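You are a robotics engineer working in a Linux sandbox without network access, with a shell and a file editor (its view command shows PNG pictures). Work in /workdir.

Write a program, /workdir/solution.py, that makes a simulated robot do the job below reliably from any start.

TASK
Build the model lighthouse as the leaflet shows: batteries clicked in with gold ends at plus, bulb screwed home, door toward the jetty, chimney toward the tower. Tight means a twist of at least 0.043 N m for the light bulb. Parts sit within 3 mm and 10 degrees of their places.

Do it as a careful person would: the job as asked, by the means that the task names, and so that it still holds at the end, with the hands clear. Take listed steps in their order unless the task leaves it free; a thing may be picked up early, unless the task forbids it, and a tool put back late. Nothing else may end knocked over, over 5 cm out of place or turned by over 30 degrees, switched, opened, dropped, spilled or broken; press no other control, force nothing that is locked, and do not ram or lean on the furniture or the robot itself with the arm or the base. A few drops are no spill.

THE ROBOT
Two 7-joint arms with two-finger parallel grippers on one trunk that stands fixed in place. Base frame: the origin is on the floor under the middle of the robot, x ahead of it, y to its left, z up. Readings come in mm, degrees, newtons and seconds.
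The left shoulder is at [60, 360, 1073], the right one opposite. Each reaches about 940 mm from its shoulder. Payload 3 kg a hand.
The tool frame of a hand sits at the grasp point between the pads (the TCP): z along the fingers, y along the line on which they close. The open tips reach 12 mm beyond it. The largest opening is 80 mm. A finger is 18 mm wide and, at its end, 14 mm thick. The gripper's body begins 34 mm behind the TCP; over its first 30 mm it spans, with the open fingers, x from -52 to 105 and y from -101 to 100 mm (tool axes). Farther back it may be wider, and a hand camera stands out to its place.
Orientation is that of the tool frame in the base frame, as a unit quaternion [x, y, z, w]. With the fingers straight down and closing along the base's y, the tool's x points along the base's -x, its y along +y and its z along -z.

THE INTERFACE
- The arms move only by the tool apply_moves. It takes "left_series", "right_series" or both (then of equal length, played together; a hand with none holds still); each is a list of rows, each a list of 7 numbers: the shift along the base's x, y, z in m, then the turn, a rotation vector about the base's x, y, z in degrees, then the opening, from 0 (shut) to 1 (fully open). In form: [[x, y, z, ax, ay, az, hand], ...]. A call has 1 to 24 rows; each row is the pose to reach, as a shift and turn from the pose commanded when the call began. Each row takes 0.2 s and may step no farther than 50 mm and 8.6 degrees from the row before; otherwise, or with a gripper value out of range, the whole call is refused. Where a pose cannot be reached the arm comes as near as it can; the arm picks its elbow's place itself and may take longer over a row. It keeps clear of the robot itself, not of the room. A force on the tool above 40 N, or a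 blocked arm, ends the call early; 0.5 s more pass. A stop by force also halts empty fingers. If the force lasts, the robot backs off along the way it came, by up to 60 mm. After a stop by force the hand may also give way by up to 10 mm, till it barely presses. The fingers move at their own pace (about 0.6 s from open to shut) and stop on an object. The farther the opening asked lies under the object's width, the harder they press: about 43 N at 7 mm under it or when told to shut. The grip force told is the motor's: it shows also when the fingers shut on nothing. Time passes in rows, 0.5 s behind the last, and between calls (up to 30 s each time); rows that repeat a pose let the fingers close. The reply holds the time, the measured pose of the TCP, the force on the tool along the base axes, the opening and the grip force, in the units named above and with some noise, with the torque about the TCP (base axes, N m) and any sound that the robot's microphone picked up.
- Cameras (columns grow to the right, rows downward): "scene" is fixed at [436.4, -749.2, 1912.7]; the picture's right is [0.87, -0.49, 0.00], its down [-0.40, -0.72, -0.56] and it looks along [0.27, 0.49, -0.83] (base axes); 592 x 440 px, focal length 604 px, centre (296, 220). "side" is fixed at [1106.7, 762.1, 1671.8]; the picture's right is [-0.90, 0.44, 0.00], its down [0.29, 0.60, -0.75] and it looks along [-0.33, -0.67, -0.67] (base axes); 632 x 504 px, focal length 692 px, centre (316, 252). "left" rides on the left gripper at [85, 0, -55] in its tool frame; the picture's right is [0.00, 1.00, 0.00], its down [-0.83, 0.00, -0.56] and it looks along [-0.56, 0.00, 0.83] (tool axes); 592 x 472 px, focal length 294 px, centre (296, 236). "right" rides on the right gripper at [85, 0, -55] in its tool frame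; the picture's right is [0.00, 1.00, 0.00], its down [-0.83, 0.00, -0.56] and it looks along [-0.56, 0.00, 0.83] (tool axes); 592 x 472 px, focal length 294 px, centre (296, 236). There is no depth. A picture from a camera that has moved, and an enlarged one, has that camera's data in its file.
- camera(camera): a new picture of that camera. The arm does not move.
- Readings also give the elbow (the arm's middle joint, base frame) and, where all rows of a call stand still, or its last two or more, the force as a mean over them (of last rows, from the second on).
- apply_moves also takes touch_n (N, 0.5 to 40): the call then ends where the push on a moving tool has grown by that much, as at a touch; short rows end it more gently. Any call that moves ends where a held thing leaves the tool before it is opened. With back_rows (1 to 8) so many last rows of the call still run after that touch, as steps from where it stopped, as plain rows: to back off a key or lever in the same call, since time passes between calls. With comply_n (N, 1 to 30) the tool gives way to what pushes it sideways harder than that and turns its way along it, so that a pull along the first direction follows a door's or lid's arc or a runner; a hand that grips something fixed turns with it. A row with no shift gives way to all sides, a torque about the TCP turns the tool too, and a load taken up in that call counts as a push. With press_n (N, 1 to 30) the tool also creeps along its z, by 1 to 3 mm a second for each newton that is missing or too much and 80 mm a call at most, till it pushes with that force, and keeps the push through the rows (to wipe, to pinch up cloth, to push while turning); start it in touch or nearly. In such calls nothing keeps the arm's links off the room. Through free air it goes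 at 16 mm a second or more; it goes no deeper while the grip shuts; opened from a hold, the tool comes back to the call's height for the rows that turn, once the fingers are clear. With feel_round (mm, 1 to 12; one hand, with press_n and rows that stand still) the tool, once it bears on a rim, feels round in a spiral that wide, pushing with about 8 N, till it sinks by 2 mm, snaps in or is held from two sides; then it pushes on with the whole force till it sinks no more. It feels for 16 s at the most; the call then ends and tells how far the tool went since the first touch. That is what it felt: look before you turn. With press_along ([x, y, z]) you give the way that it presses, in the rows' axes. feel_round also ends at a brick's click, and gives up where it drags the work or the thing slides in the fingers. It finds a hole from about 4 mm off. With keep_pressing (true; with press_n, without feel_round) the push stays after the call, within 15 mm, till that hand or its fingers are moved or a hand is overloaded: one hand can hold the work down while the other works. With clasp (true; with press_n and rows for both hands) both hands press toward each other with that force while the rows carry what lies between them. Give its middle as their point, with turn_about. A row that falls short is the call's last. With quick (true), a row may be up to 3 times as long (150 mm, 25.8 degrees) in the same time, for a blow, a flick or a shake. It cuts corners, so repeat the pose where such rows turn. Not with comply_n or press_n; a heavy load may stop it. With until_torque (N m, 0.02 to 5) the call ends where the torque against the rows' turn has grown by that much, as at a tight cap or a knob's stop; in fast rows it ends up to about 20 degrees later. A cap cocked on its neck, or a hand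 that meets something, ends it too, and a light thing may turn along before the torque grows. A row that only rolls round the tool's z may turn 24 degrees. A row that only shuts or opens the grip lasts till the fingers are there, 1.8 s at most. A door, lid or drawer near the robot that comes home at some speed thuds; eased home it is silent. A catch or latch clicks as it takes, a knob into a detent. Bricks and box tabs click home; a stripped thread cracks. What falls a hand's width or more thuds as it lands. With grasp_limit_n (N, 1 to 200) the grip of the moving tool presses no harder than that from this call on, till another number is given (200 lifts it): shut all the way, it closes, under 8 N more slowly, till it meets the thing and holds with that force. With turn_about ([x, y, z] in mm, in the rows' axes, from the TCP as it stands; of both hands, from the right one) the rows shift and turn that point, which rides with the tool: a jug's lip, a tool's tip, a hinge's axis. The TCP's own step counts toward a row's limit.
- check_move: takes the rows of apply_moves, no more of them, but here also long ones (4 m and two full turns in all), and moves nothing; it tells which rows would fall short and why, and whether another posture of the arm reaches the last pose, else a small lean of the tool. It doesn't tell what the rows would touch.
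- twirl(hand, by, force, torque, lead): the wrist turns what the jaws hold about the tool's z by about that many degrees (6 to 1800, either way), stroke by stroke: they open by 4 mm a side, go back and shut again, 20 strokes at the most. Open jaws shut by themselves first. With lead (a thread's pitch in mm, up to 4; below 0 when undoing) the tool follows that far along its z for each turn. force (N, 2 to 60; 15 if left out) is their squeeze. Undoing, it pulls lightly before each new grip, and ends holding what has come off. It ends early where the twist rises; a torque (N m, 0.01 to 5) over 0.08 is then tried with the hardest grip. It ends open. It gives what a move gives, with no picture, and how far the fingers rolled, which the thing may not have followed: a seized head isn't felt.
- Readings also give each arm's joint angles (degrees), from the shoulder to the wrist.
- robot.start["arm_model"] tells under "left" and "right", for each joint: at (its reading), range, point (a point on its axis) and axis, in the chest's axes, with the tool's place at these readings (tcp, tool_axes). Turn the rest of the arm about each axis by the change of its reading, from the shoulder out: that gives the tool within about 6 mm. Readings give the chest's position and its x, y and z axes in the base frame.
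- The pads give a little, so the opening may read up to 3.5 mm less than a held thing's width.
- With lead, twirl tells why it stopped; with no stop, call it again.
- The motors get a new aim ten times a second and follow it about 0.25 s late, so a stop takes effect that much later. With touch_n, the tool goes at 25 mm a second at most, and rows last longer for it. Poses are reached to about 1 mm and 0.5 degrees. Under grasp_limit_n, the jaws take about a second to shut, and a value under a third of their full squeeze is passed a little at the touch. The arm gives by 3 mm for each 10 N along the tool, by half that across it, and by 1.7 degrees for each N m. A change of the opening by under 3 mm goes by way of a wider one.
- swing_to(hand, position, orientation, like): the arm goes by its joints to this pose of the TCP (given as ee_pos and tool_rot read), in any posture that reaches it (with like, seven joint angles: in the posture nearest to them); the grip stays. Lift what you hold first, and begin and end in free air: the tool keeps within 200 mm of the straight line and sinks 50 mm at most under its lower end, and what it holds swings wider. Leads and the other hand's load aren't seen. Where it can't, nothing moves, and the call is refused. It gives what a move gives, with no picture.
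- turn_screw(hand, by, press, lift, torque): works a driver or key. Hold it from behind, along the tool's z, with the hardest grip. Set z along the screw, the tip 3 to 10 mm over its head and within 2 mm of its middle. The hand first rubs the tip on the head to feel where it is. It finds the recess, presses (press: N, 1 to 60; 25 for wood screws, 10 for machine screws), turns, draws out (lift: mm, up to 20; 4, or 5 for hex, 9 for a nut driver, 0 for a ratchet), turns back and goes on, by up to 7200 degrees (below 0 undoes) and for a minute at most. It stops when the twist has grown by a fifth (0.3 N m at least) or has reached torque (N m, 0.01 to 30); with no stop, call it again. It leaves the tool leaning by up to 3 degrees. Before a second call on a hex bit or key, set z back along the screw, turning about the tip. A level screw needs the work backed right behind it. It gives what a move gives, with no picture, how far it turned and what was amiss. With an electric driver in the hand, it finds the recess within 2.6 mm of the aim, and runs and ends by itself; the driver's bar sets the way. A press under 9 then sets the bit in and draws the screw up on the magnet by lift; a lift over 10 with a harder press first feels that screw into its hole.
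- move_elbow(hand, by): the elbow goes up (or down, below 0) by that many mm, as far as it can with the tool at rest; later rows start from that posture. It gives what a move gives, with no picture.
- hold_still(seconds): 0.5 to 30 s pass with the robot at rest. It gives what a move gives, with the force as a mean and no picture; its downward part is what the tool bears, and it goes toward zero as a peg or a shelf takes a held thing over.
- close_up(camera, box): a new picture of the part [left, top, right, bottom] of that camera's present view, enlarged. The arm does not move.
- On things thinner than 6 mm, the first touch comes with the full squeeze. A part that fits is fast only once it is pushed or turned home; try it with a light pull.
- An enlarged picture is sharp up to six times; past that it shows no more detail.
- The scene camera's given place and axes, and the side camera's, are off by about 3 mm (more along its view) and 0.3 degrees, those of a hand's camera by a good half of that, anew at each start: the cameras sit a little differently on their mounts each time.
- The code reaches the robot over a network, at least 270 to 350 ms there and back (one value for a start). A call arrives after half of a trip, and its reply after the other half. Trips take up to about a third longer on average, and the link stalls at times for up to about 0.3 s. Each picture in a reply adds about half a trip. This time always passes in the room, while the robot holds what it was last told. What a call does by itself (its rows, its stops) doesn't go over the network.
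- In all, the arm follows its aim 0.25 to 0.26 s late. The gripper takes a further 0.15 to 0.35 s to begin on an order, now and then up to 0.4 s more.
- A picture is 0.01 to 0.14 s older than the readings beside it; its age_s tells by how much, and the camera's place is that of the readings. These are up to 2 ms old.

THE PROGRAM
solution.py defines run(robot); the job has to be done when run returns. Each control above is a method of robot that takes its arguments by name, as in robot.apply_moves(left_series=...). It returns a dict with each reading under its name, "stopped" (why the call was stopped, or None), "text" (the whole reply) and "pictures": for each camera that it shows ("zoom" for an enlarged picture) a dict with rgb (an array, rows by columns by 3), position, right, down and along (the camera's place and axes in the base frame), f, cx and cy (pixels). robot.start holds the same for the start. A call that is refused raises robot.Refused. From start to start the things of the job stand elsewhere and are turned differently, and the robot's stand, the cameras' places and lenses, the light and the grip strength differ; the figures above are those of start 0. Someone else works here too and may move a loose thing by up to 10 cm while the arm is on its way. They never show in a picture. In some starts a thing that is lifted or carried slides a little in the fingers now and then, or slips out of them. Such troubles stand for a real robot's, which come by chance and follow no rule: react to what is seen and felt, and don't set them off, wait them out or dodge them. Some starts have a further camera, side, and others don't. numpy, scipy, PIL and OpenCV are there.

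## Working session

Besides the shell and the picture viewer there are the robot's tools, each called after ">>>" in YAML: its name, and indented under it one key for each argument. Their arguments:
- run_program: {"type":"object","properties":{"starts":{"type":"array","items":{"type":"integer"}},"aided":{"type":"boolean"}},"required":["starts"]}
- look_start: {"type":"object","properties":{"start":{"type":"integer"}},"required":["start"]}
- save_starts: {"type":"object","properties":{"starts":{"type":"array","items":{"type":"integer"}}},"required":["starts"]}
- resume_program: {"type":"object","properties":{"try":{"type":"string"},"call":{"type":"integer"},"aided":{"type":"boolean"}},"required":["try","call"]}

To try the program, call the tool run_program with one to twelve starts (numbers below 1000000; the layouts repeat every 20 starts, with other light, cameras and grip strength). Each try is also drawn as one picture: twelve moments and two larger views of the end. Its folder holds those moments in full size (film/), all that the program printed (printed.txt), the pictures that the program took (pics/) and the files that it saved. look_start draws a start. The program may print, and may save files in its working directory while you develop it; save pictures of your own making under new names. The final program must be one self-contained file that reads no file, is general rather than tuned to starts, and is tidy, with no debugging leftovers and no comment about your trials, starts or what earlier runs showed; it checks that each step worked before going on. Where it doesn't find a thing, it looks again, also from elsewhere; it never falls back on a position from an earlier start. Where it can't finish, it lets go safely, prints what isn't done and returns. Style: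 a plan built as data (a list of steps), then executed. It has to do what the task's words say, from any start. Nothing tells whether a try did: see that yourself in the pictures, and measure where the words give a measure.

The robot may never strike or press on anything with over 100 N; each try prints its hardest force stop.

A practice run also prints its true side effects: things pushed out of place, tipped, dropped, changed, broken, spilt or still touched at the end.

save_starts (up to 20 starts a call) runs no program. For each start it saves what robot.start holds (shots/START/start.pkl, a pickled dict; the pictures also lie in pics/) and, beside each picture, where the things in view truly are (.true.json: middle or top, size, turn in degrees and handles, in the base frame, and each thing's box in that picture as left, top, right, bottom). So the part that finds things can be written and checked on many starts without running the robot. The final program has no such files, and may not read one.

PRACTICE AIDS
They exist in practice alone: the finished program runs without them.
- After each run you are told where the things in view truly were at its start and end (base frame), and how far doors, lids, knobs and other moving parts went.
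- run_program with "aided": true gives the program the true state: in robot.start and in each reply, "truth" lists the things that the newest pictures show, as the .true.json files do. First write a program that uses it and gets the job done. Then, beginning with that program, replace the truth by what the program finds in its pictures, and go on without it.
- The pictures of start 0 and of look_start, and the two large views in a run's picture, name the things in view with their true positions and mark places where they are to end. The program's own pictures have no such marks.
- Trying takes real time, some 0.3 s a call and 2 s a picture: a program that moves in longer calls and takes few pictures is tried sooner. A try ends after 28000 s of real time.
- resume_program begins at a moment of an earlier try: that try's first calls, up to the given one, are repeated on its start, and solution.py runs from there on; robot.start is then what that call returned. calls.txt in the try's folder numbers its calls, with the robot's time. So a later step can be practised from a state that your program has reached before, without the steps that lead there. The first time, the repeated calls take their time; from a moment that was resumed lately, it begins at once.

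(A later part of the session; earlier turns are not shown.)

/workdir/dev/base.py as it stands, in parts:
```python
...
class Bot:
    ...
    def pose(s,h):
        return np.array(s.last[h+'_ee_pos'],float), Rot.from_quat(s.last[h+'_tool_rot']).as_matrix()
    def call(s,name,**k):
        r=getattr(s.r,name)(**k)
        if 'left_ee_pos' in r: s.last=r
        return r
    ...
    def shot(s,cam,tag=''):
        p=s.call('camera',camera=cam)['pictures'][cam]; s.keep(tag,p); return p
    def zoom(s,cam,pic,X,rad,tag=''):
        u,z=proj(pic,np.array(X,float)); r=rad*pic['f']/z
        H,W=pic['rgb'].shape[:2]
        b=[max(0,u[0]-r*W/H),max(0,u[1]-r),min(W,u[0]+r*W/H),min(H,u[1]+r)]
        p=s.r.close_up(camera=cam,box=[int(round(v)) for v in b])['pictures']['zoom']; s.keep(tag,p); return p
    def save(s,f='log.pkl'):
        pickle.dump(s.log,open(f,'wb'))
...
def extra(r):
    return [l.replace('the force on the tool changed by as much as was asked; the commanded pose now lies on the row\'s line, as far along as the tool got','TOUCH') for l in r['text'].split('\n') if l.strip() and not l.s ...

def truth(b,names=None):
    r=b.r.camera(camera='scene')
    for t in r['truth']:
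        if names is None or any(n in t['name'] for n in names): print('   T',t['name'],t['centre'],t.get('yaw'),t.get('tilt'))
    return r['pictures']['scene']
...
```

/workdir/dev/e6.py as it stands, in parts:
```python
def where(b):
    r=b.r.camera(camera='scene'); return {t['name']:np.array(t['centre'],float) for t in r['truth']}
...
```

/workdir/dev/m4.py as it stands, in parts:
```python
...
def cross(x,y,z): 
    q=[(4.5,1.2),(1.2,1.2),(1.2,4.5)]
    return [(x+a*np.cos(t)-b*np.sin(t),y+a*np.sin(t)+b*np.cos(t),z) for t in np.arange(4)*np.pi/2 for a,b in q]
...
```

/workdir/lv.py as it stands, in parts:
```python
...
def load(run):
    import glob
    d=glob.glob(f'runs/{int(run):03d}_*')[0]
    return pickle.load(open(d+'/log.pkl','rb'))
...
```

View /workdir/v/a.png

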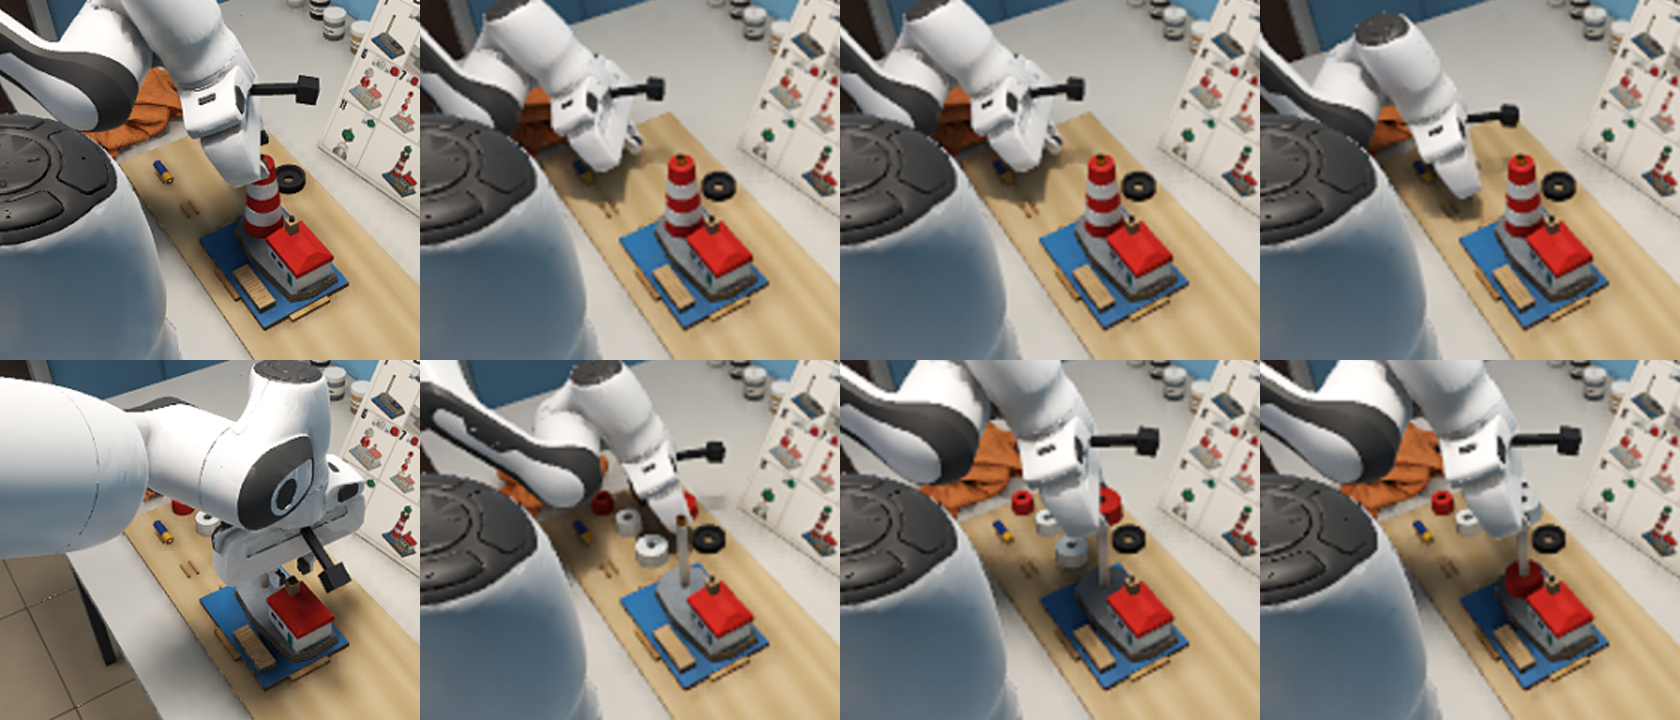

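```bash
cd /workdir; ls runs/011_start12/pics | tr '\n' ' ' | cut -c1-1500; echo; ls runs/010_start12/pics | tr '\n' ' ' | cut -c1-600; diff <(cut -d' ' -f1,2,4 runs/010_start12/calls.txt) <(cut -d' ' -f1,2,4 runs/011_start12/calls.txt) | head -40
```

```text
364_scene.json 364_scene.png 365_right.json 365_right.png 366_zoom.json 366_zoom.png 368_scene.json 368_scene.png 369_right.json 369_right.png 370_zoom.json 370_zoom.png 

306_left.json 306_left.png 307_zoom.json 307_zoom.png 314_left.json 314_left.png 315_zoom.json 315_zoom.png 318_left.json 318_left.png 319_zoom.json 319_zoom.png 320_scene.json 320_scene.png 328_left.json 328_left.png 329_zoom.json 329_zoom.png 334_left.json 334_left.png 335_zoom.json 335_zoom.png 339_left.json 339_left.png 340_zoom.json 340_zoom.png 344_scene.json 344_scene.png 351_right.json 351_right.png 352_zoom.json 352_zoom.png 360_scene.json 360_scene.png 361_right.json 361_right.png 362_zoom.json 362_zoom.png 
257,268c257,268
< 257 360.8 apply_moves
< 258 362.2 apply_moves
< 259 364.1 apply_moves
< 260 366.8 apply_moves
< 261 368.2 apply_moves
< 262 369.4 apply_moves
< 263 369.7 camera
< 264 370.2 close_up
< 265 371.9 apply_moves
< 266 373.5 apply_moves
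< 267 374.9 apply_moves
< 268 376.3 apply_moves
---
> 257 360.6 apply_moves
> 258 362.0 apply_moves
> 259 363.8 apply_moves
> 260 366.6 apply_moves
> 261 368.0 apply_moves
> 262 369.6 apply_moves
> 263 369.9 camera
> 264 370.4 close_up
> 265 372.1 apply_moves
> 266 373.7 apply_moves
> 267 375.1 apply_moves
> 268 376.5 apply_moves
270,271c270,271
< 270 379.0 camera
< 271 379.5 close_up
---
> 270 378.9 camera
> 271 379.4 close_up
275c275
< 275 383.2 close_up
---
> 275 383.3 close_up
277,316c277,321
< 277 385.4 apply_moves
< 278 387.4 apply_moves
< 279 388.8 apply_moves
```

```bash
cd /workdir; cat > dev/e8.py <<'E'
def run(robot):
    b=Bot(robot); h='right'; post=[760,-68]
    b.open={'left':1,'right':0}
    try:
        for by,f,t in ((1440,10,.06),(90,10,.06),(90,10,.06),(90,15,.075),(90,15,.1),(90,15,.15),(90,15,.25),(90,15,.4)):
            r=b.call('twirl',hand=h,by=by,force=f,torque=t,lead=1.8)
            print(by,f,t,r['time_s'],extra(r),r['right_ee_pos'],r['right_joint angles'][6])
            b.cmd[h]=b.pose(h)
            truth(b,['bulb'])
        pic=b.shot(h,'f'); b.zoom(h,pic,b.pose(h)[0]+[0,0,-12],35,'bulb_in')
    finally: b.save()
E
cat dev/base.py dev/e8.py > solution.py
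```

```text
(no output)
```

>>> resume_program:
  try: "010_start12"
  call: 313
  aided: true

```text
start 12: the program ran to its end; ended at 626 s after 18 calls; force stops 0; side effects: none; picture: runs/012_start12/film.png
truly, at the start (base frame, mm): cottage middle [845.0, -290.0, 764.0], turned -90.0 degrees; cottage roof middle [755.0, -292.0, 768.0], turned -90.0 degrees; chimney middle [687.0, -355.0, 761.0], turned -90.0 degrees; jetty middle [683.0, -280.0, 754.0], turned -90.0 degrees; widest tower drum middle [850.0, 95.0, 760.0], turned -90.0 degrees; wide tower drum middle [760.0, 30.0, 760.0], turned -90.0 degrees; middling tower drum middle [825.0, 170.0, 760.0], turned -90.0 degrees; narrow tower drum middle [760.0, 108.0, 760.0], turned -90.0 degrees; narrowest tower drum middle [747.0, 175.0, 760.0], turned -90.0 degrees; gallery middle [850.0, 8.0, 755.0], turned -90.0 degrees; lantern middle [840.0, -390.0, 765.0], turned -90.0 degrees; lantern dome middle [765.0, -392.0, 766.0], turned -90.0 degrees; battery middle [690.0, 130.0, 756.0], turned -90.0 degrees; battery middle [690.0, 40.0, 756.0], turned -90.0 degrees; light bulb middle [695.0, -415.0, 766.0], turned -90.0 degrees; orange t-shirt middle [717.0, 315.0, 765.0]
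truly, at the end (base frame, mm): cottage middle [759.0, -162.0, 788.0], turned -91.0 degrees; cottage roof middle [760.0, -162.0, 818.0], turned -91.0 degrees; chimney middle [760.0, -144.0, 841.0], turned -91.0 degrees; jetty middle [691.0, -154.0, 763.0], turned -91.0 degrees; widest tower drum middle [761.0, -68.0, 784.0], turned -104.0 degrees; wide tower drum middle [761.0, -69.0, 808.0], turned -97.0 degrees; middling tower drum middle [761.0, -69.0, 832.0], turned -107.0 degrees; narrow tower drum middle [761.0, -68.0, 856.0], turned -102.0 degrees; narrowest tower drum middle [761.0, -68.0, 880.0], turned -107.0 degrees; gallery middle [855.0, -15.0, 755.0], turned -98.0 degrees; lantern middle [840.0, -390.0, 765.0], turned -90.0 degrees; lantern dome middle [765.0, -392.0, 766.0], turned -90.0 degrees; battery middle [691.0, 130.0, 756.0], turned -90.0 degrees; light bulb middle [761.0, -69.0, 909.0], turned -71.0 degrees; model island middle [741.0, -120.0, 825.0], turned -91.0 degrees; lighthouse board middle [766.0, -120.0, 750.0], turned -90.0 degrees
1440 10 0.06 503.7 ['fingers rolled: 1000.0', 'strokes: 7'] [759.8, -67.8, 924.6] 99.1
   T light bulb [760.0, -68.0, 909.0] 9.0 0
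90 10 0.06 531.5 ['fingers rolled: 63.0', 'strokes: 3', 'stopped: the twist at the wrist rose to the torque asked for'] [760.1, -68.5, 923.5] 53.7
   T light bulb [760.0, -68.0, 909.0] -63.0 0
90 10 0.06 544.5 ['fingers rolled: 2.0', 'strokes: 2', 'stopped: the twist at the wrist rose to the torque asked for'] [760.2, -68.4, 923.9] 55.1
   T light bulb [760.0, -68.0, 909.0] -65.0 0
90 15 0.075 557.6 ['fingers rolled: 2.0', 'strokes: 2', 'stopped: the twist at the wrist rose to the torque asked for'] [760.4, -68.2, 923.9] 61.0
   T light bulb [761.0, -68.0, 909.0] -68.0 0
90 15 0.1 570.9 ['fingers rolled: 2.0', 'strokes: 2', 'stopped: the twist at the wrist rose to the torque asked for'] [760.5, -67.7, 924.1] 68.3
   T light bulb [761.0, -69.0, 909.0] -69.0 0
90 15 0.15 585.0 ['fingers rolled: 19.0', 'strokes: 2', 'stopped: the twist at the wrist rose to the torque asked for'] [760.9, -67.2, 924.1] 92.4
   T light bulb [761.0, -69.0, 909.0] -70.0 0
90 15 0.25 608.8 ['fingers rolled: 90.0', 'strokes: 2'] [761.9, -68.9, 924.2] 64.3
   T light bulb [761.0, -69.0, 909.0] -71.0 0
90 15 0.4 624.4 ['fingers rolled: 90.0', 'strokes: 2'] [761.5, -68.8, 924.4] 91.9
   T light bulb [761.0, -69.0, 909.0] -71.0 0
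```

```bash
cd /workdir; python - <<'E'
import pickle,numpy as np
s=pickle.load(open('shots/3/start.pkl','rb'))
print([k for k in s])
for side in ('left','right'):
    m=s['arm_model'][side]
    print(side, type(m))
    for k,v in (m.items() if isinstance(m,dict) else enumerate(m)):
        if isinstance(v,list) and isinstance(v[0],dict):
            for j in v: print('  ',j)
        else: print(k,v)
p=s['pictures']['left']; print({k:v for k,v in p.items() if k!='rgb'})
for i in range(20):
    s=pickle.load(open(f'shots/{i}/start.pkl','rb'))
    print(i,s['left_ee_pos'],s['left_tool_rot'],s['right_ee_pos'],s['right_tool_rot'],[(k,round(p['f']),p['rgb'].shape[:2]) for k,p in s['pictures'].items() if k in('left','right')], s['chest position'])
E
```

```text
['stopped', 'text', 'time_s', 'left_ee_pos', 'left_tool_rot', 'left_contact_force', 'left_ft_torque', 'left_gripper_width', 'left_gripper_force', 'left_joint angles', 'left_elbow', 'right_ee_pos', 'right_tool_rot', 'right_contact_force', 'right_ft_torque', 'right_gripper_width', 'right_gripper_force', 'right_joint angles', 'right_elbow', 'chest position', 'chest axes', 'pictures', 'arm_model']
left <class 'dict'>
at [10.24, -15.66, 7.9, 136.21, 2.47, 59.33, 16.57]
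range [[-164.0, 164.0], [-99.0, 99.0], [-164.0, 164.0], [6.0, 174.0], [-164.0, 164.0], [-33.0, 179.0], [-209.0, 119.0]]
point [[60.0, 360.0, 0.0], [60.0, 360.0, 0.0], [-23.9, 375.2, 304.3], [51.5, 350.0, 326.3], [407.3, 240.3, 201.3], [407.3, 240.3, 201.3], [491.6, 215.1, 94.3]]
axis [[0.0, 0.0, -1.0], [0.1778, 0.9841, 0.0], [0.2656, -0.048, -0.9629], [0.3064, 0.9512, 0.0371], [-0.8243, 0.2456, 0.5101], [0.2856, 0.9584, 0.0], [0.0, 0.0, 1.0]]
slides [False, False, False, False, False, False, False]
tcp [491.6, 215.1, -5.7]
tool_axes [[-1.0, 0.0003, 0.0], [0.0003, 1.0, 0.0], [0.0, 0.0, -1.0]]
right <class 'dict'>
at [5.36, -0.39, 4.86, 120.49, 0.04, 59.91, 10.22]
range [[-164.0, 164.0], [-99.0, 99.0], [-164.0, 164.0], [6.0, 174.0], [-164.0, 164.0], [-33.0, 179.0], [-209.0, 119.0]]
point [[60.0, -360.0, 0.0], [60.0, -360.0, 0.0], [57.8, -360.2, 316.0], [139.0, -345.6, 316.6], [506.7, -279.4, 195.4], [506.7, -279.4, 195.4], [593.3, -263.8, 88.4]]
axis [[0.0, 0.0, 1.0], [-0.0935, 0.9956, 0.0], [-0.0069, -0.0006, 1.0], [-0.1774, 0.9841, -0.0006], [0.8515, 0.1532, -0.5015], [-0.1771, 0.9842, 0.0], [-0.0001, 0.0, -1.0]]
slides [False, False, False, False, False, False, False]
tcp [593.3, -263.8, -11.6]
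tool_axes [[-1.0, 0.0003, 0.0001], [0.0003, 1.0, 0.0], [-0.0001, 0.0, -1.0]]
{'position': array([ 407.5,  214.8, 1122.6]), 'right': array([-2.e-04,  1.e+00,  1.e-03]), 'down': array([ 8.273e-01, -4.000e-04,  5.617e-01]), 'along': array([ 0.5617,  0.0009, -0.8273]), 'f': 294.0, 'cx': 296.0, 'cy': 236.0, 'age_s': 0.023}
0 [508.0, 208.1, 1069.6] [0.001, 1.0, 0.0, 0.0] [488.6, -257.5, 1032.3] [0.0, 1.0, 0.0, 0.0] [('right', 294, (472, 592)), ('left', 294, (472, 592))] [-0.2, -0.0, 1073.1]
1 [627.2, 264.7, 1012.9] [0.0, 1.0, 0.0, 0.0] [607.2, -295.9, 1064.8] [0.0, 1.0, 0.0, 0.0] [('right', 294, (472, 592)), ('left', 294, (472, 592))] [-0.0, -0.1, 1072.8]
2 [592.9, 142.6, 1044.8] [0.0, 1.0, 0.0, 0.0] [488.3, -313.4, 1002.7] [0.0, 1.0, 0.0, 0.0] [('right', 294, (472, 592)), ('left', 294, (472, 592))] [-0.1, -0.2, 1073.0]
3 [491.7, 214.9, 1067.5] [0.0, 1.0, 0.0, 0.0] [593.3, -263.9, 1061.3] [0.0, 1.0, 0.0, 0.0] [('right', 294, (472, 592)), ('left', 294, (472, 592))] [-0.1, 0.0, 1073.1]
4 [647.5, 151.4, 1023.5] [0.0, 1.0, 0.0, 0.0] [516.3, -270.0, 1062.6] [0.0, 1.0, 0.0, 0.0] [('right', 294, (472, 592)), ('left', 294, (472, 592))] [0.2, 0.1, 1073.2]
5 [679.2, 163.0, 1082.9] [0.0, 1.0, 0.0, 0.0] [635.2, -260.2, 1032.6] [0.0, 1.0, 0.0, 0.0] [('right', 294, (472, 592)), ('left', 294, (472, 592))] [0.0, -0.1, 1072.9]
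6 [639.0, 217.8, 1077.2] [0.0, 1.0, 0.0, 0.0] [491.7, -277.1, 1035.0] [0.0, 1.0, 0.0, 0.0] [('right', 294, (472, 592)), ('left', 294, (472, 592))] [-0.0, 0.1, 1073.1]
7 [571.8, 217.0, 1077.2] [0.0, 1.0, 0.0, 0.0] [511.4, -227.7, 1091.3] [0.001, 1.0, 0.0, 0.0] [('right', 294, (472, 592)), ('left', 294, (472, 592))] [-0.2, -0.1, 1072.8]
8 [546.8, 172.8, 1036.8] [0.0, 1.0, 0.0, 0.0] [501.0, -309.8, 1088.0] [0.0, 1.0, 0.0, 0.0] [('right', 294, (472, 592)), ('left', 294, (472, 592))] [0.0, 0.1, 1072.9]
9 [559.5, 198.1, 1035.6] [0.0, 1.0, 0.0, 0.0] [342.4, -670.5, 1013.3] [0.0, 1.0, 0.0, 0.0] [('right', 294, (472, 592)), ('left', 294, (472, 592))] [-0.0, -0.0, 1073.0]
10 [557.1, 178.2, 1100.8] [0.001, 1.0, 0.0, 0.0] [504.5, -230.2, 1088.1] [0.0, 1.0, 0.0, 0.0] [('right', 294, (472, 592)), ('left', 294, (472, 592))] [-0.1, 0.0, 1073.0]
11 [571.6, 174.7, 1067.8] [0.0, 1.0, 0.0, 0.0] [507.6, -274.4, 1014.3] [0.0, 1.0, 0.0, 0.0] [('right', 294, (472, 592)), ('left', 294, (472, 592))] [0.0, 0.1, 1073.1]
12 [589.5, 237.5, 1056.7] [0.0, 1.0, 0.0, 0.0] [490.7, -256.5, 1090.0] [0.0, 1.0, 0.0, 0.0] [('right', 294, (472, 592)), ('left', 294, (472, 592))] [-0.0, -0.0, 1073.1]
13 [509.5, 177.4, 1006.2] [0.0, 1.0, 0.0, 0.0] [523.0, -271.1, 1018.4] [0.0, 1.0, 0.0, 0.0] [('right', 294, (472, 592)), ('left', 294, (472, 592))] [0.0, -0.1, 1073.0]
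14 [614.7, 141.2, 1071.0] [0.0, 1.0, 0.0, 0.0] [342.7, -670.5, 1041.8] [0.0, 1.0, 0.0, 0.0] [('right', 294, (472, 592)), ('left', 294, (472, 592))] [-0.1, -0.0, 1072.9]
15 [629.9, 199.5, 1055.8] [0.0, 1.0, 0.0, 0.0] [487.4, -283.2, 1014.6] [0.0, 1.0, 0.0, 0.0] [('right', 294, (472, 592)), ('left', 294, (472, 592))] [0.2, -0.0, 1073.0]
16 [590.5, 144.3, 1098.8] [0.0, 1.0, 0.0, 0.0] [466.6, -304.4, 1087.7] [0.0, 1.0, 0.0, 0.0] [('right', 294, (472, 592)), ('left', 294, (472, 592))] [-0.2, 0.1, 1073.0]
17 [508.8, 123.0, 1001.9] [0.0, 1.0, 0.0, 0.0] [522.5, -253.8, 1060.2] [0.0, 1.0, 0.0, 0.0] [('right', 294, (472, 592)), ('left', 294, (472, 592))] [-0.0, 0.3, 1073.1]
18 [533.4, 145.4, 1032.4] [0.0, 1.0, 0.0, 0.0] [529.5, -284.6, 1055.3] [0.0, 1.0, 0.0, 0.0] [('right', 294, (472, 592)), ('left', 294, (472, 592))] [0.1, -0.0, 1072.9]
19 [557.7, 170.7, 1090.0] [0.0, 1.0, 0.0, 0.0] [471.2, -279.2, 1021.3] [0.0, 1.0, 0.0, 0.0] [('right', 294, (472, 592)), ('left', 294, (472, 592))] [-0.1, 0.0, 1073.0]
```

```bash
cd /workdir; cat dev/m3.py | head -80; grep -n -A12 check_move runs/009_start12/printed.txt | head -30; grep -n "short" runs/00*/printed.txt | head -8 | cut -c1-700
```

```text
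import sys; sys.path[:0]=['/workdir','/workdir/dev']
from vis0 import *; from lv import load; from mont import mont
np.set_printoptions(precision=2,suppress=True,linewidth=150)
L=load(4); L3=load(3)
at=lambda x,y:frame((x,y,748),(0,0,-90))
CAL={'right':(frame((-1.4,-1.4,0),(.04,-.01,-.06)),np.array([-.85,-.3,-.3])),'left':(frame((.76,.23,.73),(.21,.05,.02)),np.array([1.36,.34,-.4]))}
def mk(p,h):
    v=View(p,CAL[h][0]); v.pose[:3,3]+=CAL[h][1]; return v
V={t:mk(p,'left' if t[0] in 'GH' else 'right') for t,p,s in L}
V.update({'Z%d'%i:mk(p,'right') for i,(t,p,s) in enumerate(L3) if t!='g'})
def tri(*obs):
    A=0;b=0
    for t,u in obs:
        d=V[t].ray(u); d/=np.linalg.norm(d); P=np.eye(3)-np.outer(d,d); A=A+P; b=b+P@V[t].pose[:3,3]
    return np.linalg.solve(A,b)
loc=lambda T,p:apply(inv(T),p)
def score(v,shape,T):
    C=inv(v.pose)@T; p,t=shape.edges(inv(C)[:3,3]); q=apply(C,p); u=v.pix(q)
    d=v.pix(apply(C,p+.01*t))-u; d/=np.linalg.norm(d,axis=1,keepdims=True)+1e-9; n=np.c_[-d[:,1],d[:,0]]
    k=max(1,.12*v.f/np.median(q[:,2]))
    g=lambda xy:cv2.remap(v.im,xy[None].astype(np.float32),None,cv2.INTER_LINEAR,borderMode=cv2.BORDER_REPLICATE)[0]
    return np.sqrt(np.linalg.norm(g(u+k*n)-g(u-k*n),axis=1)).mean()
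def tune(make,P,T,tags,fixed=(),span=1.0):
    P=dict(P); Ts={}
    for it in range(3):
        s=make(**P)
        for t in tags:
            v=V[t]; x,q=fit([(v,s,lambda x:inv(v.pose)@frame(x)@T)],[0,0,0],[.1]*3,(1.5,1,.6,.4) if it else (1,.6)); Ts[t]=frame(x)@T
        for k in P:
            if k in fixed: continue
            ds=np.linspace(-span,span,11)/(1+it)
            sc=[sum(score(V[t],s,Ts[t]) for t in tags) for s in [make(**{**P,k:P[k]+d}) for d in ds]]
            P[k]=round(float(P[k]+ds[np.argmax(sc)]),2)
    print(P,[ (Ts[t][:3,3]-T[:3,3]).round(1).tolist() for t in tags])
    return [overlay(V[t],make(**P),Ts[t]) for t in tags]
runs/003_start12/printed.txt:24:right hand would fall short: row 1 (row 1: the arm is stretched; short by 95.0 mm and 26.0 degrees; no clear posture reaches the last pose from here)
runs/003_start12/printed.txt:25:right hand would fall short: row 1 (row 1: the arm is stretched; short by 13.0 mm and 3.0 degrees; no clear posture reaches the last pose from here)
runs/003_start12/printed.txt:26:right hand would fall short: row 1 (row 1: joint 7 at its end (1 is at the shoulder); short by 138.0 mm and 50.0 degrees; another posture of the arm reaches the last pose)
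runs/009_start12/printed.txt:101:left hand would fall short: row 1 (row 1: joint 2, 7 at its end (1 is at the shoulder); short by 33.0 mm and 4.0 degrees; another posture of the arm reaches the last pose)
runs/009_start12/printed.txt:104:mv [850.   8. 790.] e [-2.9 -1.  63.7] F [0.0, -0.1, -0.1] w 70.2 q4 54 left hand out of reach, approached as far as the arm can: row 3 (row 3: joint 2, 7 at its end (1 is at the shoulder); short by 29.0 mm and 0.0 degrees)
runs/009_start12/printed.txt:107:mv [849.97   7.84 765.  ] e [-0.87  1.26 85.2 ] F [0.0, 0.2, -0.9] w 70.2 q4 53 left hand out of reach, approached as far as the arm can: row 2 (row 2: joint 2, 7 at its end (1 is at the shoulder); short by 6.0 mm and 0.0 degrees)
runs/009_start12/printed.txt:109:mv [850.   8. 785.] e [-3.2  0.7 47.5] F [-0.7, 1.2, 0.2] w 0.1 q4 53 left hand out of reach, approached as far as the arm can: row 3 (row 3: joint 2, 7 at its end (1 is at the shoulder); short by 11.0 mm and 0.0 degrees)
```

```bash
mkdir -p /workdir/src; cd /workdir; cat > src/1_geometry.py <<'E'
"""Builds the model lighthouse of the leaflet.

The parts are found in the hand cameras' pictures by fitting edge models of them. PLAN lists
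the leaflet's steps; for each, a grasp is planned, the part is fetched and set in its seat,
and the result is checked. Lengths are in mm, angles in degrees, poses are 4x4 matrices.
"""
import itertools
from dataclasses import dataclass

import cv2
import numpy as np
from numpy.linalg import inv, norm
from scipy.spatial import ConvexHull
from scipy.spatial.transform import Rotation

UP = np.array([0.0, 0.0, 1.0])


class Trouble(Exception):
    """Something did not go as meant; the message says what was seen or felt."""


# ---------------------------------------------------------------- geometry

def frame(at=(0, 0, 0), turn=(0, 0, 0)):
    """The pose at a point, turned by a rotation vector."""
    pose = np.eye(4)
    pose[:3, :3] = Rotation.from_rotvec(turn, degrees=True).as_matrix()
    pose[:3, 3] = at
    return pose


def spin(angle):
    return frame(turn=(0, 0, angle))


def raised(pose, height):
    return frame((0, 0, height)) @ pose


def apply(pose, points):
    return np.asarray(points) @ pose[:3, :3].T + pose[:3, 3]


def turn_between(start, end):
    return Rotation.from_matrix(end[:3, :3] @ start[:3, :3].T).as_rotvec(degrees=True)


def heading(vector):
    return np.degrees(np.arctan2(vector[1], vector[0]))


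def wrap(angle):
    return (angle + 180) % 360 - 180


def rect(length, width, z, x=0, y=0):
    corners = ((-1, -1), (1, -1), (1, 1), (-1, 1))
    return [(x + i * length / 2, y + j * width / 2, z) for i, j in corners]


def ring(diameter, z, x=0, y=0, sides=32):
    angles = np.arange(sides) * 2 * np.pi / sides
    return [(x + diameter / 2 * np.cos(a), y + diameter / 2 * np.sin(a), z) for a in angles]


def block(length, width, bottom, top, x=0, y=0):
    return rect(length, width, bottom, x, y) + rect(length, width, top, x, y)


def lathe(*profile, x=0, y=0, sides=32):
    """A round solid through rings given as (diameter, height)."""
    return [point for diameter, z in profile for point in ring(diameter, z, x, y, sides)]


class Shape:
    """Convex solids, and outlines marked on them as (corners, normal of the face)."""

    def __init__(self, solids, marks=(), see_through=False, spacing=1.5):
        self.faces, edges = [], []
        for corners in map(np.array, solids):
            hull = ConvexHull(corners)
            if not see_through:
                self.faces.append(np.unique(hull.equations.round(5), axis=0))
            for i, (triangle, neighbours) in enumerate(zip(hull.simplices, hull.neighbors)):
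                for k, j in enumerate(neighbours):
                    n, m = hull.equations[[i, j], :3]
                    if i < j and n @ m < 0.9999:
                        edges.append((*corners[np.delete(triangle, k)], n, m, n @ m < 0.85))
        for outline, normal in marks:
            path = np.array(outline + outline[:len(outline) > 2], float)
            edges += [(a, b, normal, normal, True) for a, b in zip(path, path[1:])]
        samples = []
        for a, b, n, m, sharp in edges:
            count = max(1, round(norm(b - a) / spacing))
            samples += [np.r_[a + (b - a) * (i + 0.5) / count, (b - a) / norm(b - a), n, m, sharp]
                        for i in range(count)]
        self.samples = np.array(samples)
        points = self.samples[:, :3]
        self.cloud = points[np.unique((points / 4).round(), axis=0, return_index=True)[1]]
        self.low, self.high = points.min(0), points.max(0)
        self.middle = (self.low + self.high) / 2
        self.radius = norm(points - self.middle, axis=1).max()

    def hides(self, eye, points):
        """Which of the points lie behind or within the solids, seen from the eye."""
        hidden = np.zeros(len(points), bool)
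        for faces in self.faces:
            at_point = points @ faces[:, :3].T + faces[:, 3] + 0.05
            at_eye = faces[:, :3] @ eye + faces[:, 3] + 0.05
            with np.errstate(divide="ignore", invalid="ignore"):
                crossing = at_point / (at_point - at_eye)
            enters = np.where(at_point > 0, np.where(at_eye > 0, 2, crossing), 0).max(1)
            leaves = np.where((at_eye > 0) & (at_point <= 0), crossing, 1).min(1)
            hidden |= enters < leaves
        return hidden

    def edges(self, eye):
        """Points on the edges and silhouettes visible from the eye, and their directions."""
        rows = self.samples
        to_eye = eye - rows[:, :3]
        one, other = (to_eye * rows[:, 6:9]).sum(1) > 0, (to_eye * rows[:, 9:12]).sum(1) > 0
        rows = rows[(one != other) | (one & other & (rows[:, 12] > 0))]
        rows = rows[~self.hides(eye, rows[:, :3])]
        return rows[:, :3], rows[:, 3:6]


E
cat > dev/c1.py <<'E'
import pickle
FD=np.diag([-1.,1,-1,1])
def tp(at,yaw,roll=0,tilt=0): return frame(at)@spin(yaw)@frame(turn=(roll,tilt,0))@FD
def run(robot):
    last=[robot.start]; log=[]
    def pose(h):
        T=frame(last[0][h+'_ee_pos']); T[:3,:3]=Rotation.from_quat(last[0][h+'_tool_rot']).as_matrix(); return T
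    def stance(T,h):
        z=T[:3,2]; ax=np.cross(-UP,z); a=np.degrees(np.arcsin(norm(ax))); rv=ax/(norm(ax)+1e-9)*a
        yaw=heading((frame(turn=-rv)@T@FD)[:3,0]); c=-45 if h=='left' else 45
        yaw=c+wrap(yaw-c); l=spin(-yaw)[:3,:3]@rv
        return np.r_[T[:3,3],yaw,l[:2]]
    def go(h,T):
        a,b=stance(pose(h),h),stance(T,h); n=int(max(norm((b-a)[:3])/40,norm((b-a)[3:])/8))+1
        P=[tp(s[:3],*s[3:]) for s in np.linspace(a,b,n+1)]
        for i in range(0,n,20):
            last[0]=robot.apply_moves(**{h+'_series':[[*(p[:3,3]-P[i][:3,3])/1000,*turn_between(P[i],p),1] for p in P[i+1:i+21]]})
        print(h,(pose(h)[:3,3]-T[:3,3]).round(1),last[0][h+'_joint angles'],last[0]['stopped'])
    def keep(t,p): log.append((t,p,{k:v for k,v in last[0].items() if k not in('pictures','text','arm_model','truth')}))
    def shot(h,t):
        p=robot.camera(camera=h)['pictures'][h]; keep(t,p); return p
    def zoom(h,t,X,rad):
        q=apply(inv(pose(h)),X)-[85,0,-55]; z=q@[-.56,0,.83]; u=np.array([296+294*q[1]/z,236+294*(q@[-.83,0,-.56])/z]); r=max(294*rad/z,39)
        b=[max(0,u[0]-r*1.25),max(0,u[1]-r),min(592,u[0]+r*1.25),min(472,u[1]+r)]
        if b[2]-b[0]<40 or b[3]-b[1]<40: return
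        keep(t,robot.close_up(camera=h,box=[int(round(v)) for v in b])['pictures']['zoom'])
    for h,s in(('left',1),('right',-1)): keep('start_'+h,robot.start['pictures'][h])
    for h,s in(('left',1),('right',-1)):
        go(h,tp((700,s*200,1040),-s*180,0,20))
    parts=dict(cottage=(845,-290),roof=(755,-292),chimney=(687,-355),jetty=(683,-280),d1=(850,95),d2=(760,30),d3=(825,170),d4=(760,108),d5=(747,175),gallery=(850,8),lantern=(840,-390),dome=(765,-392),bat1=(690,130),bat2=(690,40),bulb=(695,-415))
    for h,s in(('left',1),('right',-1)):
        shot(h,'survey_'+h)
        for n,p in parts.items():
            if (p[1]>-100)==(s>0): zoom(h,n+'_'+h,[*p,760],55)
    for h,s in(('left',1),('right',-1)): go(h,tp((450,s*450,1050),-s*90))
    P=np.array([740,-120,790.])
    for h,s in(('left',1),('right',-1)):
        hd=heading(P-[60,s*360,0])
        for i,(y,lean) in enumerate(((-180,35),(-180,12),(-90,12),(0,12),(80,12))):
            T=spin(hd)@frame(turn=(0,-lean,0))@spin(s*y)@FD; T[:3,3]=P-190*T[:3,2]
            go(h,T); zoom(h,'cal%d_'%i+h,P,105)
        zoom(h,'fingers_'+h,pose(h)[:3,3],50)
        go(h,tp((450,s*450,1050),-s*90))
    pickle.dump(log,open('log.pkl','wb'))
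E
cat src/1_geometry.py dev/c1.py > solution.py
```

```text
(no output)
```

>>> run_program:
  starts: [0,1,2,3,4,5,6,7,8,9,10,11]
  aided: true

```text
start 0: the program ran to its end; ended at 74 s after 47 calls; force stops 0; side effects: none; picture: runs/013_start0/film.png
truly, at the start (base frame, mm): cottage middle [845.0, -290.0, 764.0], turned -90.0 degrees; cottage roof middle [755.0, -292.0, 768.0], turned -90.0 degrees; chimney middle [687.0, -355.0, 761.0], turned -90.0 degrees; jetty middle [683.0, -280.0, 754.0], turned -90.0 degrees; widest tower drum middle [850.0, 95.0, 760.0], turned -90.0 degrees; wide tower drum middle [760.0, 30.0, 760.0], turned -90.0 degrees; middling tower drum middle [825.0, 170.0, 760.0], turned -90.0 degrees; narrow tower drum middle [760.0, 108.0, 760.0], turned -90.0 degrees; narrowest tower drum middle [747.0, 175.0, 760.0], turned -90.0 degrees; gallery middle [850.0, 8.0, 755.0], turned -90.0 degrees; lantern middle [840.0, -390.0, 765.0], turned -90.0 degrees; lantern dome middle [765.0, -392.0, 766.0], turned -90.0 degrees; battery middle [690.0, 130.0, 756.0], turned -90.0 degrees; battery middle [690.0, 40.0, 756.0], turned -90.0 degrees; light bulb middle [695.0, -415.0, 766.0], turned -90.0 degrees; orange t-shirt middle [717.0, 315.0, 765.0]
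truly, at the end (base frame, mm): cottage middle [845.0, -290.0, 764.0], turned -90.0 degrees; cottage roof middle [755.0, -292.0, 768.0], turned -90.0 degrees; chimney middle [687.0, -355.0, 761.0], turned -90.0 degrees; jetty middle [683.0, -280.0, 754.0], turned -90.0 degrees; widest tower drum middle [850.0, 95.0, 760.0], turned -90.0 degrees; wide tower drum middle [760.0, 30.0, 760.0], turned -90.0 degrees; middling tower drum middle [825.0, 170.0, 760.0], turned -90.0 degrees; narrow tower drum middle [760.0, 108.0, 760.0], turned -90.0 degrees; narrowest tower drum middle [747.0, 175.0, 760.0], turned -90.0 degrees; gallery middle [850.0, 8.0, 755.0], turned -90.0 degrees; lantern middle [840.0, -390.0, 765.0], turned -90.0 degrees; lantern dome middle [765.0, -392.0, 766.0], turned -90.0 degrees; battery middle [690.0, 130.0, 756.0], turned -90.0 degrees; battery middle [690.0, 40.0, 756.0], turned -90.0 degrees; light bulb middle [695.0, -415.0, 766.0], turned -90.0 degrees; teal t-shirt middle [698.0, -555.0, 762.0]
left [ 0.3 -0.5  1.1] [3.2, 12.7, 12.0, 113.1, -13.1, 35.7, -156.1] None
right [ 0.1 -1.3  0.8] [2.1, 12.7, 13.0, 113.1, -13.1, 35.9, -156.2] None
left [-2.3 -2.3 -4.3] [-10.1, -24.8, -2.7, 148.1, -1.0, 56.4, -101.9] None
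right [ 2.3  1.5 -0.8] [-10.7, -24.1, -1.9, 146.9, -1.0, 57.2, -102.1] None
left [3.7 3.7 2. ] [9.6, 32.2, 23.2, 107.9, -46.1, 9.6, -146.0] None
left [-0.6  0.3  1.7] [13.3, 49.4, 34.1, 68.5, -29.7, 58.2, -166.8] None
left [-1.4 -0.2  0.7] [21.9, 45.9, 20.1, 69.6, -17.4, 55.5, -81.8] None
left [-0.8 -2.  -0.6] [31.8, 44.6, 5.5, 69.6, -5.1, 54.1, 2.6] None
left [-0.2  1.  -0. ] [40.2, 44.2, -7.4, 70.4, 6.4, 53.7, 76.9] None
left [ 4.4  2.6 -0.9] [7.5, -24.8, -19.9, 146.1, -9.4, 57.9, -95.9] None
right [-2.1 -0.  -0.7] [2.3, 15.9, 9.8, 131.2, -52.1, -2.5, -136.3] None
right [-0.6 -0.2  2.3] [-14.2, 27.9, 37.3, 104.3, -24.0, 43.0, -164.7] None
right [-0.3 -0.3 -1.4] [-0.8, 24.7, 22.1, 104.9, -13.3, 40.7, -81.4] None
right [0.9 0.5 0.5] [12.6, 23.3, 7.5, 104.6, -4.3, 40.5, 2.8] None
right [-0.2  0.  -0.6] [24.3, 23.1, -5.2, 105.0, 3.0, 40.2, 78.0] None
right [-0.9 -0.5  0.2] [3.8, -25.6, -16.3, 147.1, -8.0, 57.9, -97.0] None

start 1: the program ran to its end; ended at 73 s after 47 calls; force stops 0; side effects: none; picture: runs/013_start1/film.png
truly, at the start (base frame, mm): cottage middle [845.0, -290.0, 764.0], turned -90.0 degrees; cottage roof middle [755.0, -292.0, 768.0], turned -90.0 degrees; chimney middle [687.0, -355.0, 761.0], turned -90.0 degrees; jetty middle [683.0, -280.0, 754.0], turned -90.0 degrees; widest tower drum middle [850.0, 95.0, 760.0], turned -90.0 degrees; wide tower drum middle [760.0, 30.0, 760.0], turned -90.0 degrees; middling tower drum middle [825.0, 170.0, 760.0], turned -90.0 degrees; narrow tower drum middle [760.0, 108.0, 760.0], turned -90.0 degrees; narrowest tower drum middle [747.0, 175.0, 760.0], turned -90.0 degrees; gallery middle [850.0, 8.0, 755.0], turned -90.0 degrees; lantern middle [840.0, -390.0, 765.0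], turned -90.0 degrees; lantern dome middle [765.0, -392.0, 766.0], turned -90.0 degrees; battery middle [690.0, 130.0, 756.0], turned -90.0 degrees; battery middle [690.0, 40.0, 756.0], turned -90.0 degrees; light bulb middle [695.0, -415.0, 766.0], turned -90.0 degrees; orange t-shirt middle [717.0, 315.0, 765.0]
truly, at the end (base frame, mm): cottage middle [845.0, -290.0, 764.0], turned -90.0 degrees; cottage roof middle [755.0, -292.0, 768.0], turned -90.0 degrees; chimney middle [687.0, -355.0, 761.0], turned -90.0 degrees; jetty middle [683.0, -280.0, 754.0], turned -90.0 degrees; widest tower drum middle [850.0, 95.0, 760.0], turned -90.0 degrees; wide tower drum middle [760.0, 30.0, 760.0], turned -90.0 degrees; middling tower drum middle [825.0, 170.0, 760.0], turned -90.0 degrees; narrow tower drum middle [760.0, 108.0, 760.0], turned -90.0 degrees; narrowest tower drum middle [747.0, 175.0, 760.0], turned -90.0 degrees; gallery middle [850.0, 8.0, 755.0], turned -90.0 degrees; lantern middle [840.0, -390.0, 765.0], turned -90.0 degrees; lantern dome middle [765.0, -392.0, 766.0], turned -90.0 degrees; battery middle [690.0, 130.0, 756.0], turned -90.0 degrees; battery middle [690.0, 40.0, 756.0], turned -90.0 degrees; light bulb middle [695.0, -415.0, 766.0], turned -90.0 degrees; teal t-shirt middle [698.0, -555.0, 762.0]
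left [ 0.   0.1 -0.4] [-6.3, 13.5, 21.9, 112.9, -16.9, 36.2, -153.8] None
right [ 0.6 -0.3  0. ] [-2.2, 13.2, 17.6, 112.9, -15.4, 35.9, -154.8] None
left [-1.1 -0.7 -0.2] [-18.8, -24.9, 5.4, 147.5, 3.2, 57.1, -105.3] None
right [-0.2  0.1  1.1] [-15.1, -24.8, 1.9, 147.3, 1.2, 57.1, -103.8] None
left [ 1.9  1.  -1. ] [4.2, 34.4, 29.5, 106.6, -55.6, 12.2, -139.4] None
left [-2.1 -0.6  1.5] [9.8, 51.3, 40.4, 68.6, -35.3, 59.4, -164.4] None
left [0.7 0.9 0.4] [18.0, 47.6, 26.3, 68.5, -22.6, 57.0, -79.7] None
left [-0.2 -0.2  0.3] [27.3, 44.9, 11.7, 69.6, -9.9, 54.5, 4.3] None
left [ 0.3 -0.5 -0.7] [34.7, 44.6, 0.7, 69.4, -0.3, 54.3, 80.2] None
left [0.3 1.3 0.2] [-0.4, -24.8, -12.3, 146.9, -5.8, 57.6, -98.5] None
right [ 0.2 -0.6 -1.2] [-1.2, 16.5, 13.2, 130.5, -53.8, -1.8, -134.7] None
right [-1.6 -0.4  0.9] [-15.6, 28.4, 39.0, 104.5, -25.5, 43.1, -164.2] None
right [1.1 1.3 0.4] [-1.9, 25.0, 23.5, 104.5, -14.7, 40.9, -80.6] None
right [-0.1  0.  -1.3] [11.3, 23.2, 8.8, 105.3, -5.1, 39.5, 3.2] None
right [-0.2  0.1  1.1] [22.9, 23.0, -3.9, 104.9, 2.8, 40.5, 78.3] None
right [-0.8 -2.5 -1.8] [2.1, -25.1, -15.0, 147.0, -7.1, 57.7, -98.2] None

start 2: the program ran to its end; ended at 73 s after 47 calls; force stops 0; side effects: none; picture: runs/013_start2/film.png
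truly, at the start (base frame, mm): cottage middle [845.0, -290.0, 764.0], turned -90.0 degrees; cottage roof middle [755.0, -292.0, 768.0], turned -90.0 degrees; chimney middle [687.0, -355.0, 761.0], turned -90.0 degrees; jetty middle [683.0, -280.0, 754.0], turned -90.0 degrees; widest tower drum middle [850.0, 95.0, 760.0], turned -90.0 degrees; wide tower drum middle [760.0, 30.0, 760.0], turned -90.0 degrees; middling tower drum middle [825.0, 170.0, 760.0], turned -90.0 degrees; narrow tower drum middle [760.0, 108.0, 760.0], turned -90.0 degrees; narrowest tower drum middle [747.0, 175.0, 760.0], turned -90.0 degrees; gallery middle [850.0, 8.0, 755.0], turned -90.0 degrees; lantern middle [840.0, -390.0, 765.0], turned -90.0 degrees; lantern dome middle [765.0, -392.0, 766.0], turned -90.0 degrees; battery middle [690.0, 130.0, 756.0], turned -90.0 degrees; battery middle [690.0, 40.0, 756.0], turned -90.0 degrees; light bulb middle [695.0, -415.0, 766.0], turned -90.0 degrees; orange t-shirt middle [717.0, 315.0, 765.0]
truly, at the end (base frame, mm): cottage middle [845.0, -290.0, 764.0], turned -90.0 degrees; cottage roof middle [755.0, -292.0, 768.0], turned -90.0 degrees; chimney middle [687.0, -355.0, 761.0], turned -90.0 degrees; jetty middle [683.0, -280.0, 754.0], turned -90.0 degrees; widest tower drum middle [850.0, 95.0, 760.0], turned -90.0 degrees; wide tower drum middle [760.0, 30.0, 760.0], turned -90.0 degrees; middling tower drum middle [825.0, 170.0, 760.0], turned -90.0 degrees; narrow tower drum middle [760.0, 108.0, 760.0], turned -90.0 degrees; narrowest tower drum middle [747.0, 175.0, 760.0], turned -90.0 degrees; gallery middle [850.0, 8.0, 755.0], turned -90.0 degrees; lantern middle [840.0, -390.0, 765.0], turned -90.0 degrees;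 lantern dome middle [765.0, -392.0, 766.0], turned -90.0 degrees; battery middle [690.0, 130.0, 756.0], turned -90.0 degrees; battery middle [690.0, 40.0, 756.0], turned -90.0 degrees; light bulb middle [695.0, -415.0, 766.0], turned -90.0 degrees; teal t-shirt middle [698.0, -555.0, 762.0]
left [-0.5  1.5 -0.2] [-1.5, 12.9, 16.8, 113.2, -14.9, 36.0, -155.4] None
right [ 0.3 -0.5  0.4] [1.8, 12.9, 13.4, 112.9, -13.4, 36.0, -156.1] None
left [-1.1 -2.9  1.6] [-14.1, -25.0, 1.4, 147.4, 0.7, 57.4, -103.0] None
right [-0.6  1.2  1. ] [-11.1, -24.9, -1.7, 147.3, -0.6, 57.2, -102.5] None
left [ 0.6 -0.8 -0.8] [7.9, 33.2, 25.7, 107.2, -49.4, 10.9, -143.6] None
left [ 0.7  3.3 -1. ] [11.4, 50.2, 36.6, 68.9, -31.8, 58.1, -166.4] None
left [-0.5 -1.5  0.2] [20.6, 46.7, 22.3, 68.8, -19.4, 56.0, -80.6] None
left [ 0.6  0.4 -0.6] [29.9, 44.6, 7.9, 69.7, -6.8, 54.1, 3.0] None
left [-0.5 -0.1  0.1] [38.9, 44.2, -5.3, 70.1, 4.4, 53.9, 78.0] None
left [-2.4  0.4 -0.1] [5.9, -26.2, -18.2, 147.3, -9.1, 57.9, -96.2] None
right [ 0.7  2.  -0.9] [2.0, 16.4, 10.3, 130.7, -51.2, -2.5, -136.3] None
right [ 1.1 -1.3  1.4] [-14.0, 28.1, 37.0, 104.1, -24.1, 42.8, -165.1] None
right [-1.3 -2.  -1.4] [-0.7, 24.4, 21.9, 105.2, -13.5, 40.7, -81.4] None
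right [-0.   0.2 -0.5] [12.6, 23.1, 7.5, 105.2, -4.4, 39.8, 2.6] None
right [0.7 0.6 0.6] [24.3, 23.1, -5.3, 105.0, 3.2, 39.8, 78.3] None
right [-1.4 -1.3 -0.6] [3.7, -25.7, -16.4, 147.3, -7.8, 57.7, -97.3] None

start 3: the program ran to its end; ended at 74 s after 47 calls; force stops 0; side effects: none; picture: runs/013_start3/film.png
truly, at the start (base frame, mm): cottage middle [845.0, -290.0, 764.0], turned -90.0 degrees; cottage roof middle [755.0, -292.0, 768.0], turned -90.0 degrees; chimney middle [687.0, -355.0, 761.0], turned -90.0 degrees; jetty middle [683.0, -280.0, 754.0], turned -90.0 degrees; widest tower drum middle [850.0, 95.0, 760.0], turned -90.0 degrees; wide tower drum middle [760.0, 30.0, 760.0], turned -90.0 degrees; middling tower drum middle [825.0, 170.0, 760.0], turned -90.0 degrees; narrow tower drum middle [760.0, 108.0, 760.0], turned -90.0 degrees; narrowest tower drum middle [747.0, 175.0, 760.0], turned -90.0 degrees; gallery middle [850.0, 8.0, 755.0], turned -90.0 degrees; lantern middle [840.0, -390.0, 765.0], turned -90.0 degrees; lantern dome middle [765.0, -392.0, 766.0], turned -90.0 degrees; battery middle [690.0, 130.0, 756.0], turned -90.0 degrees; battery middle [690.0, 40.0, 756.0], turned -90.0 degrees; light bulb middle [695.0, -415.0, 766.0], turned -90.0 degrees; model island middle [740.0, -120.0, 825.0], turned -90.0 degrees
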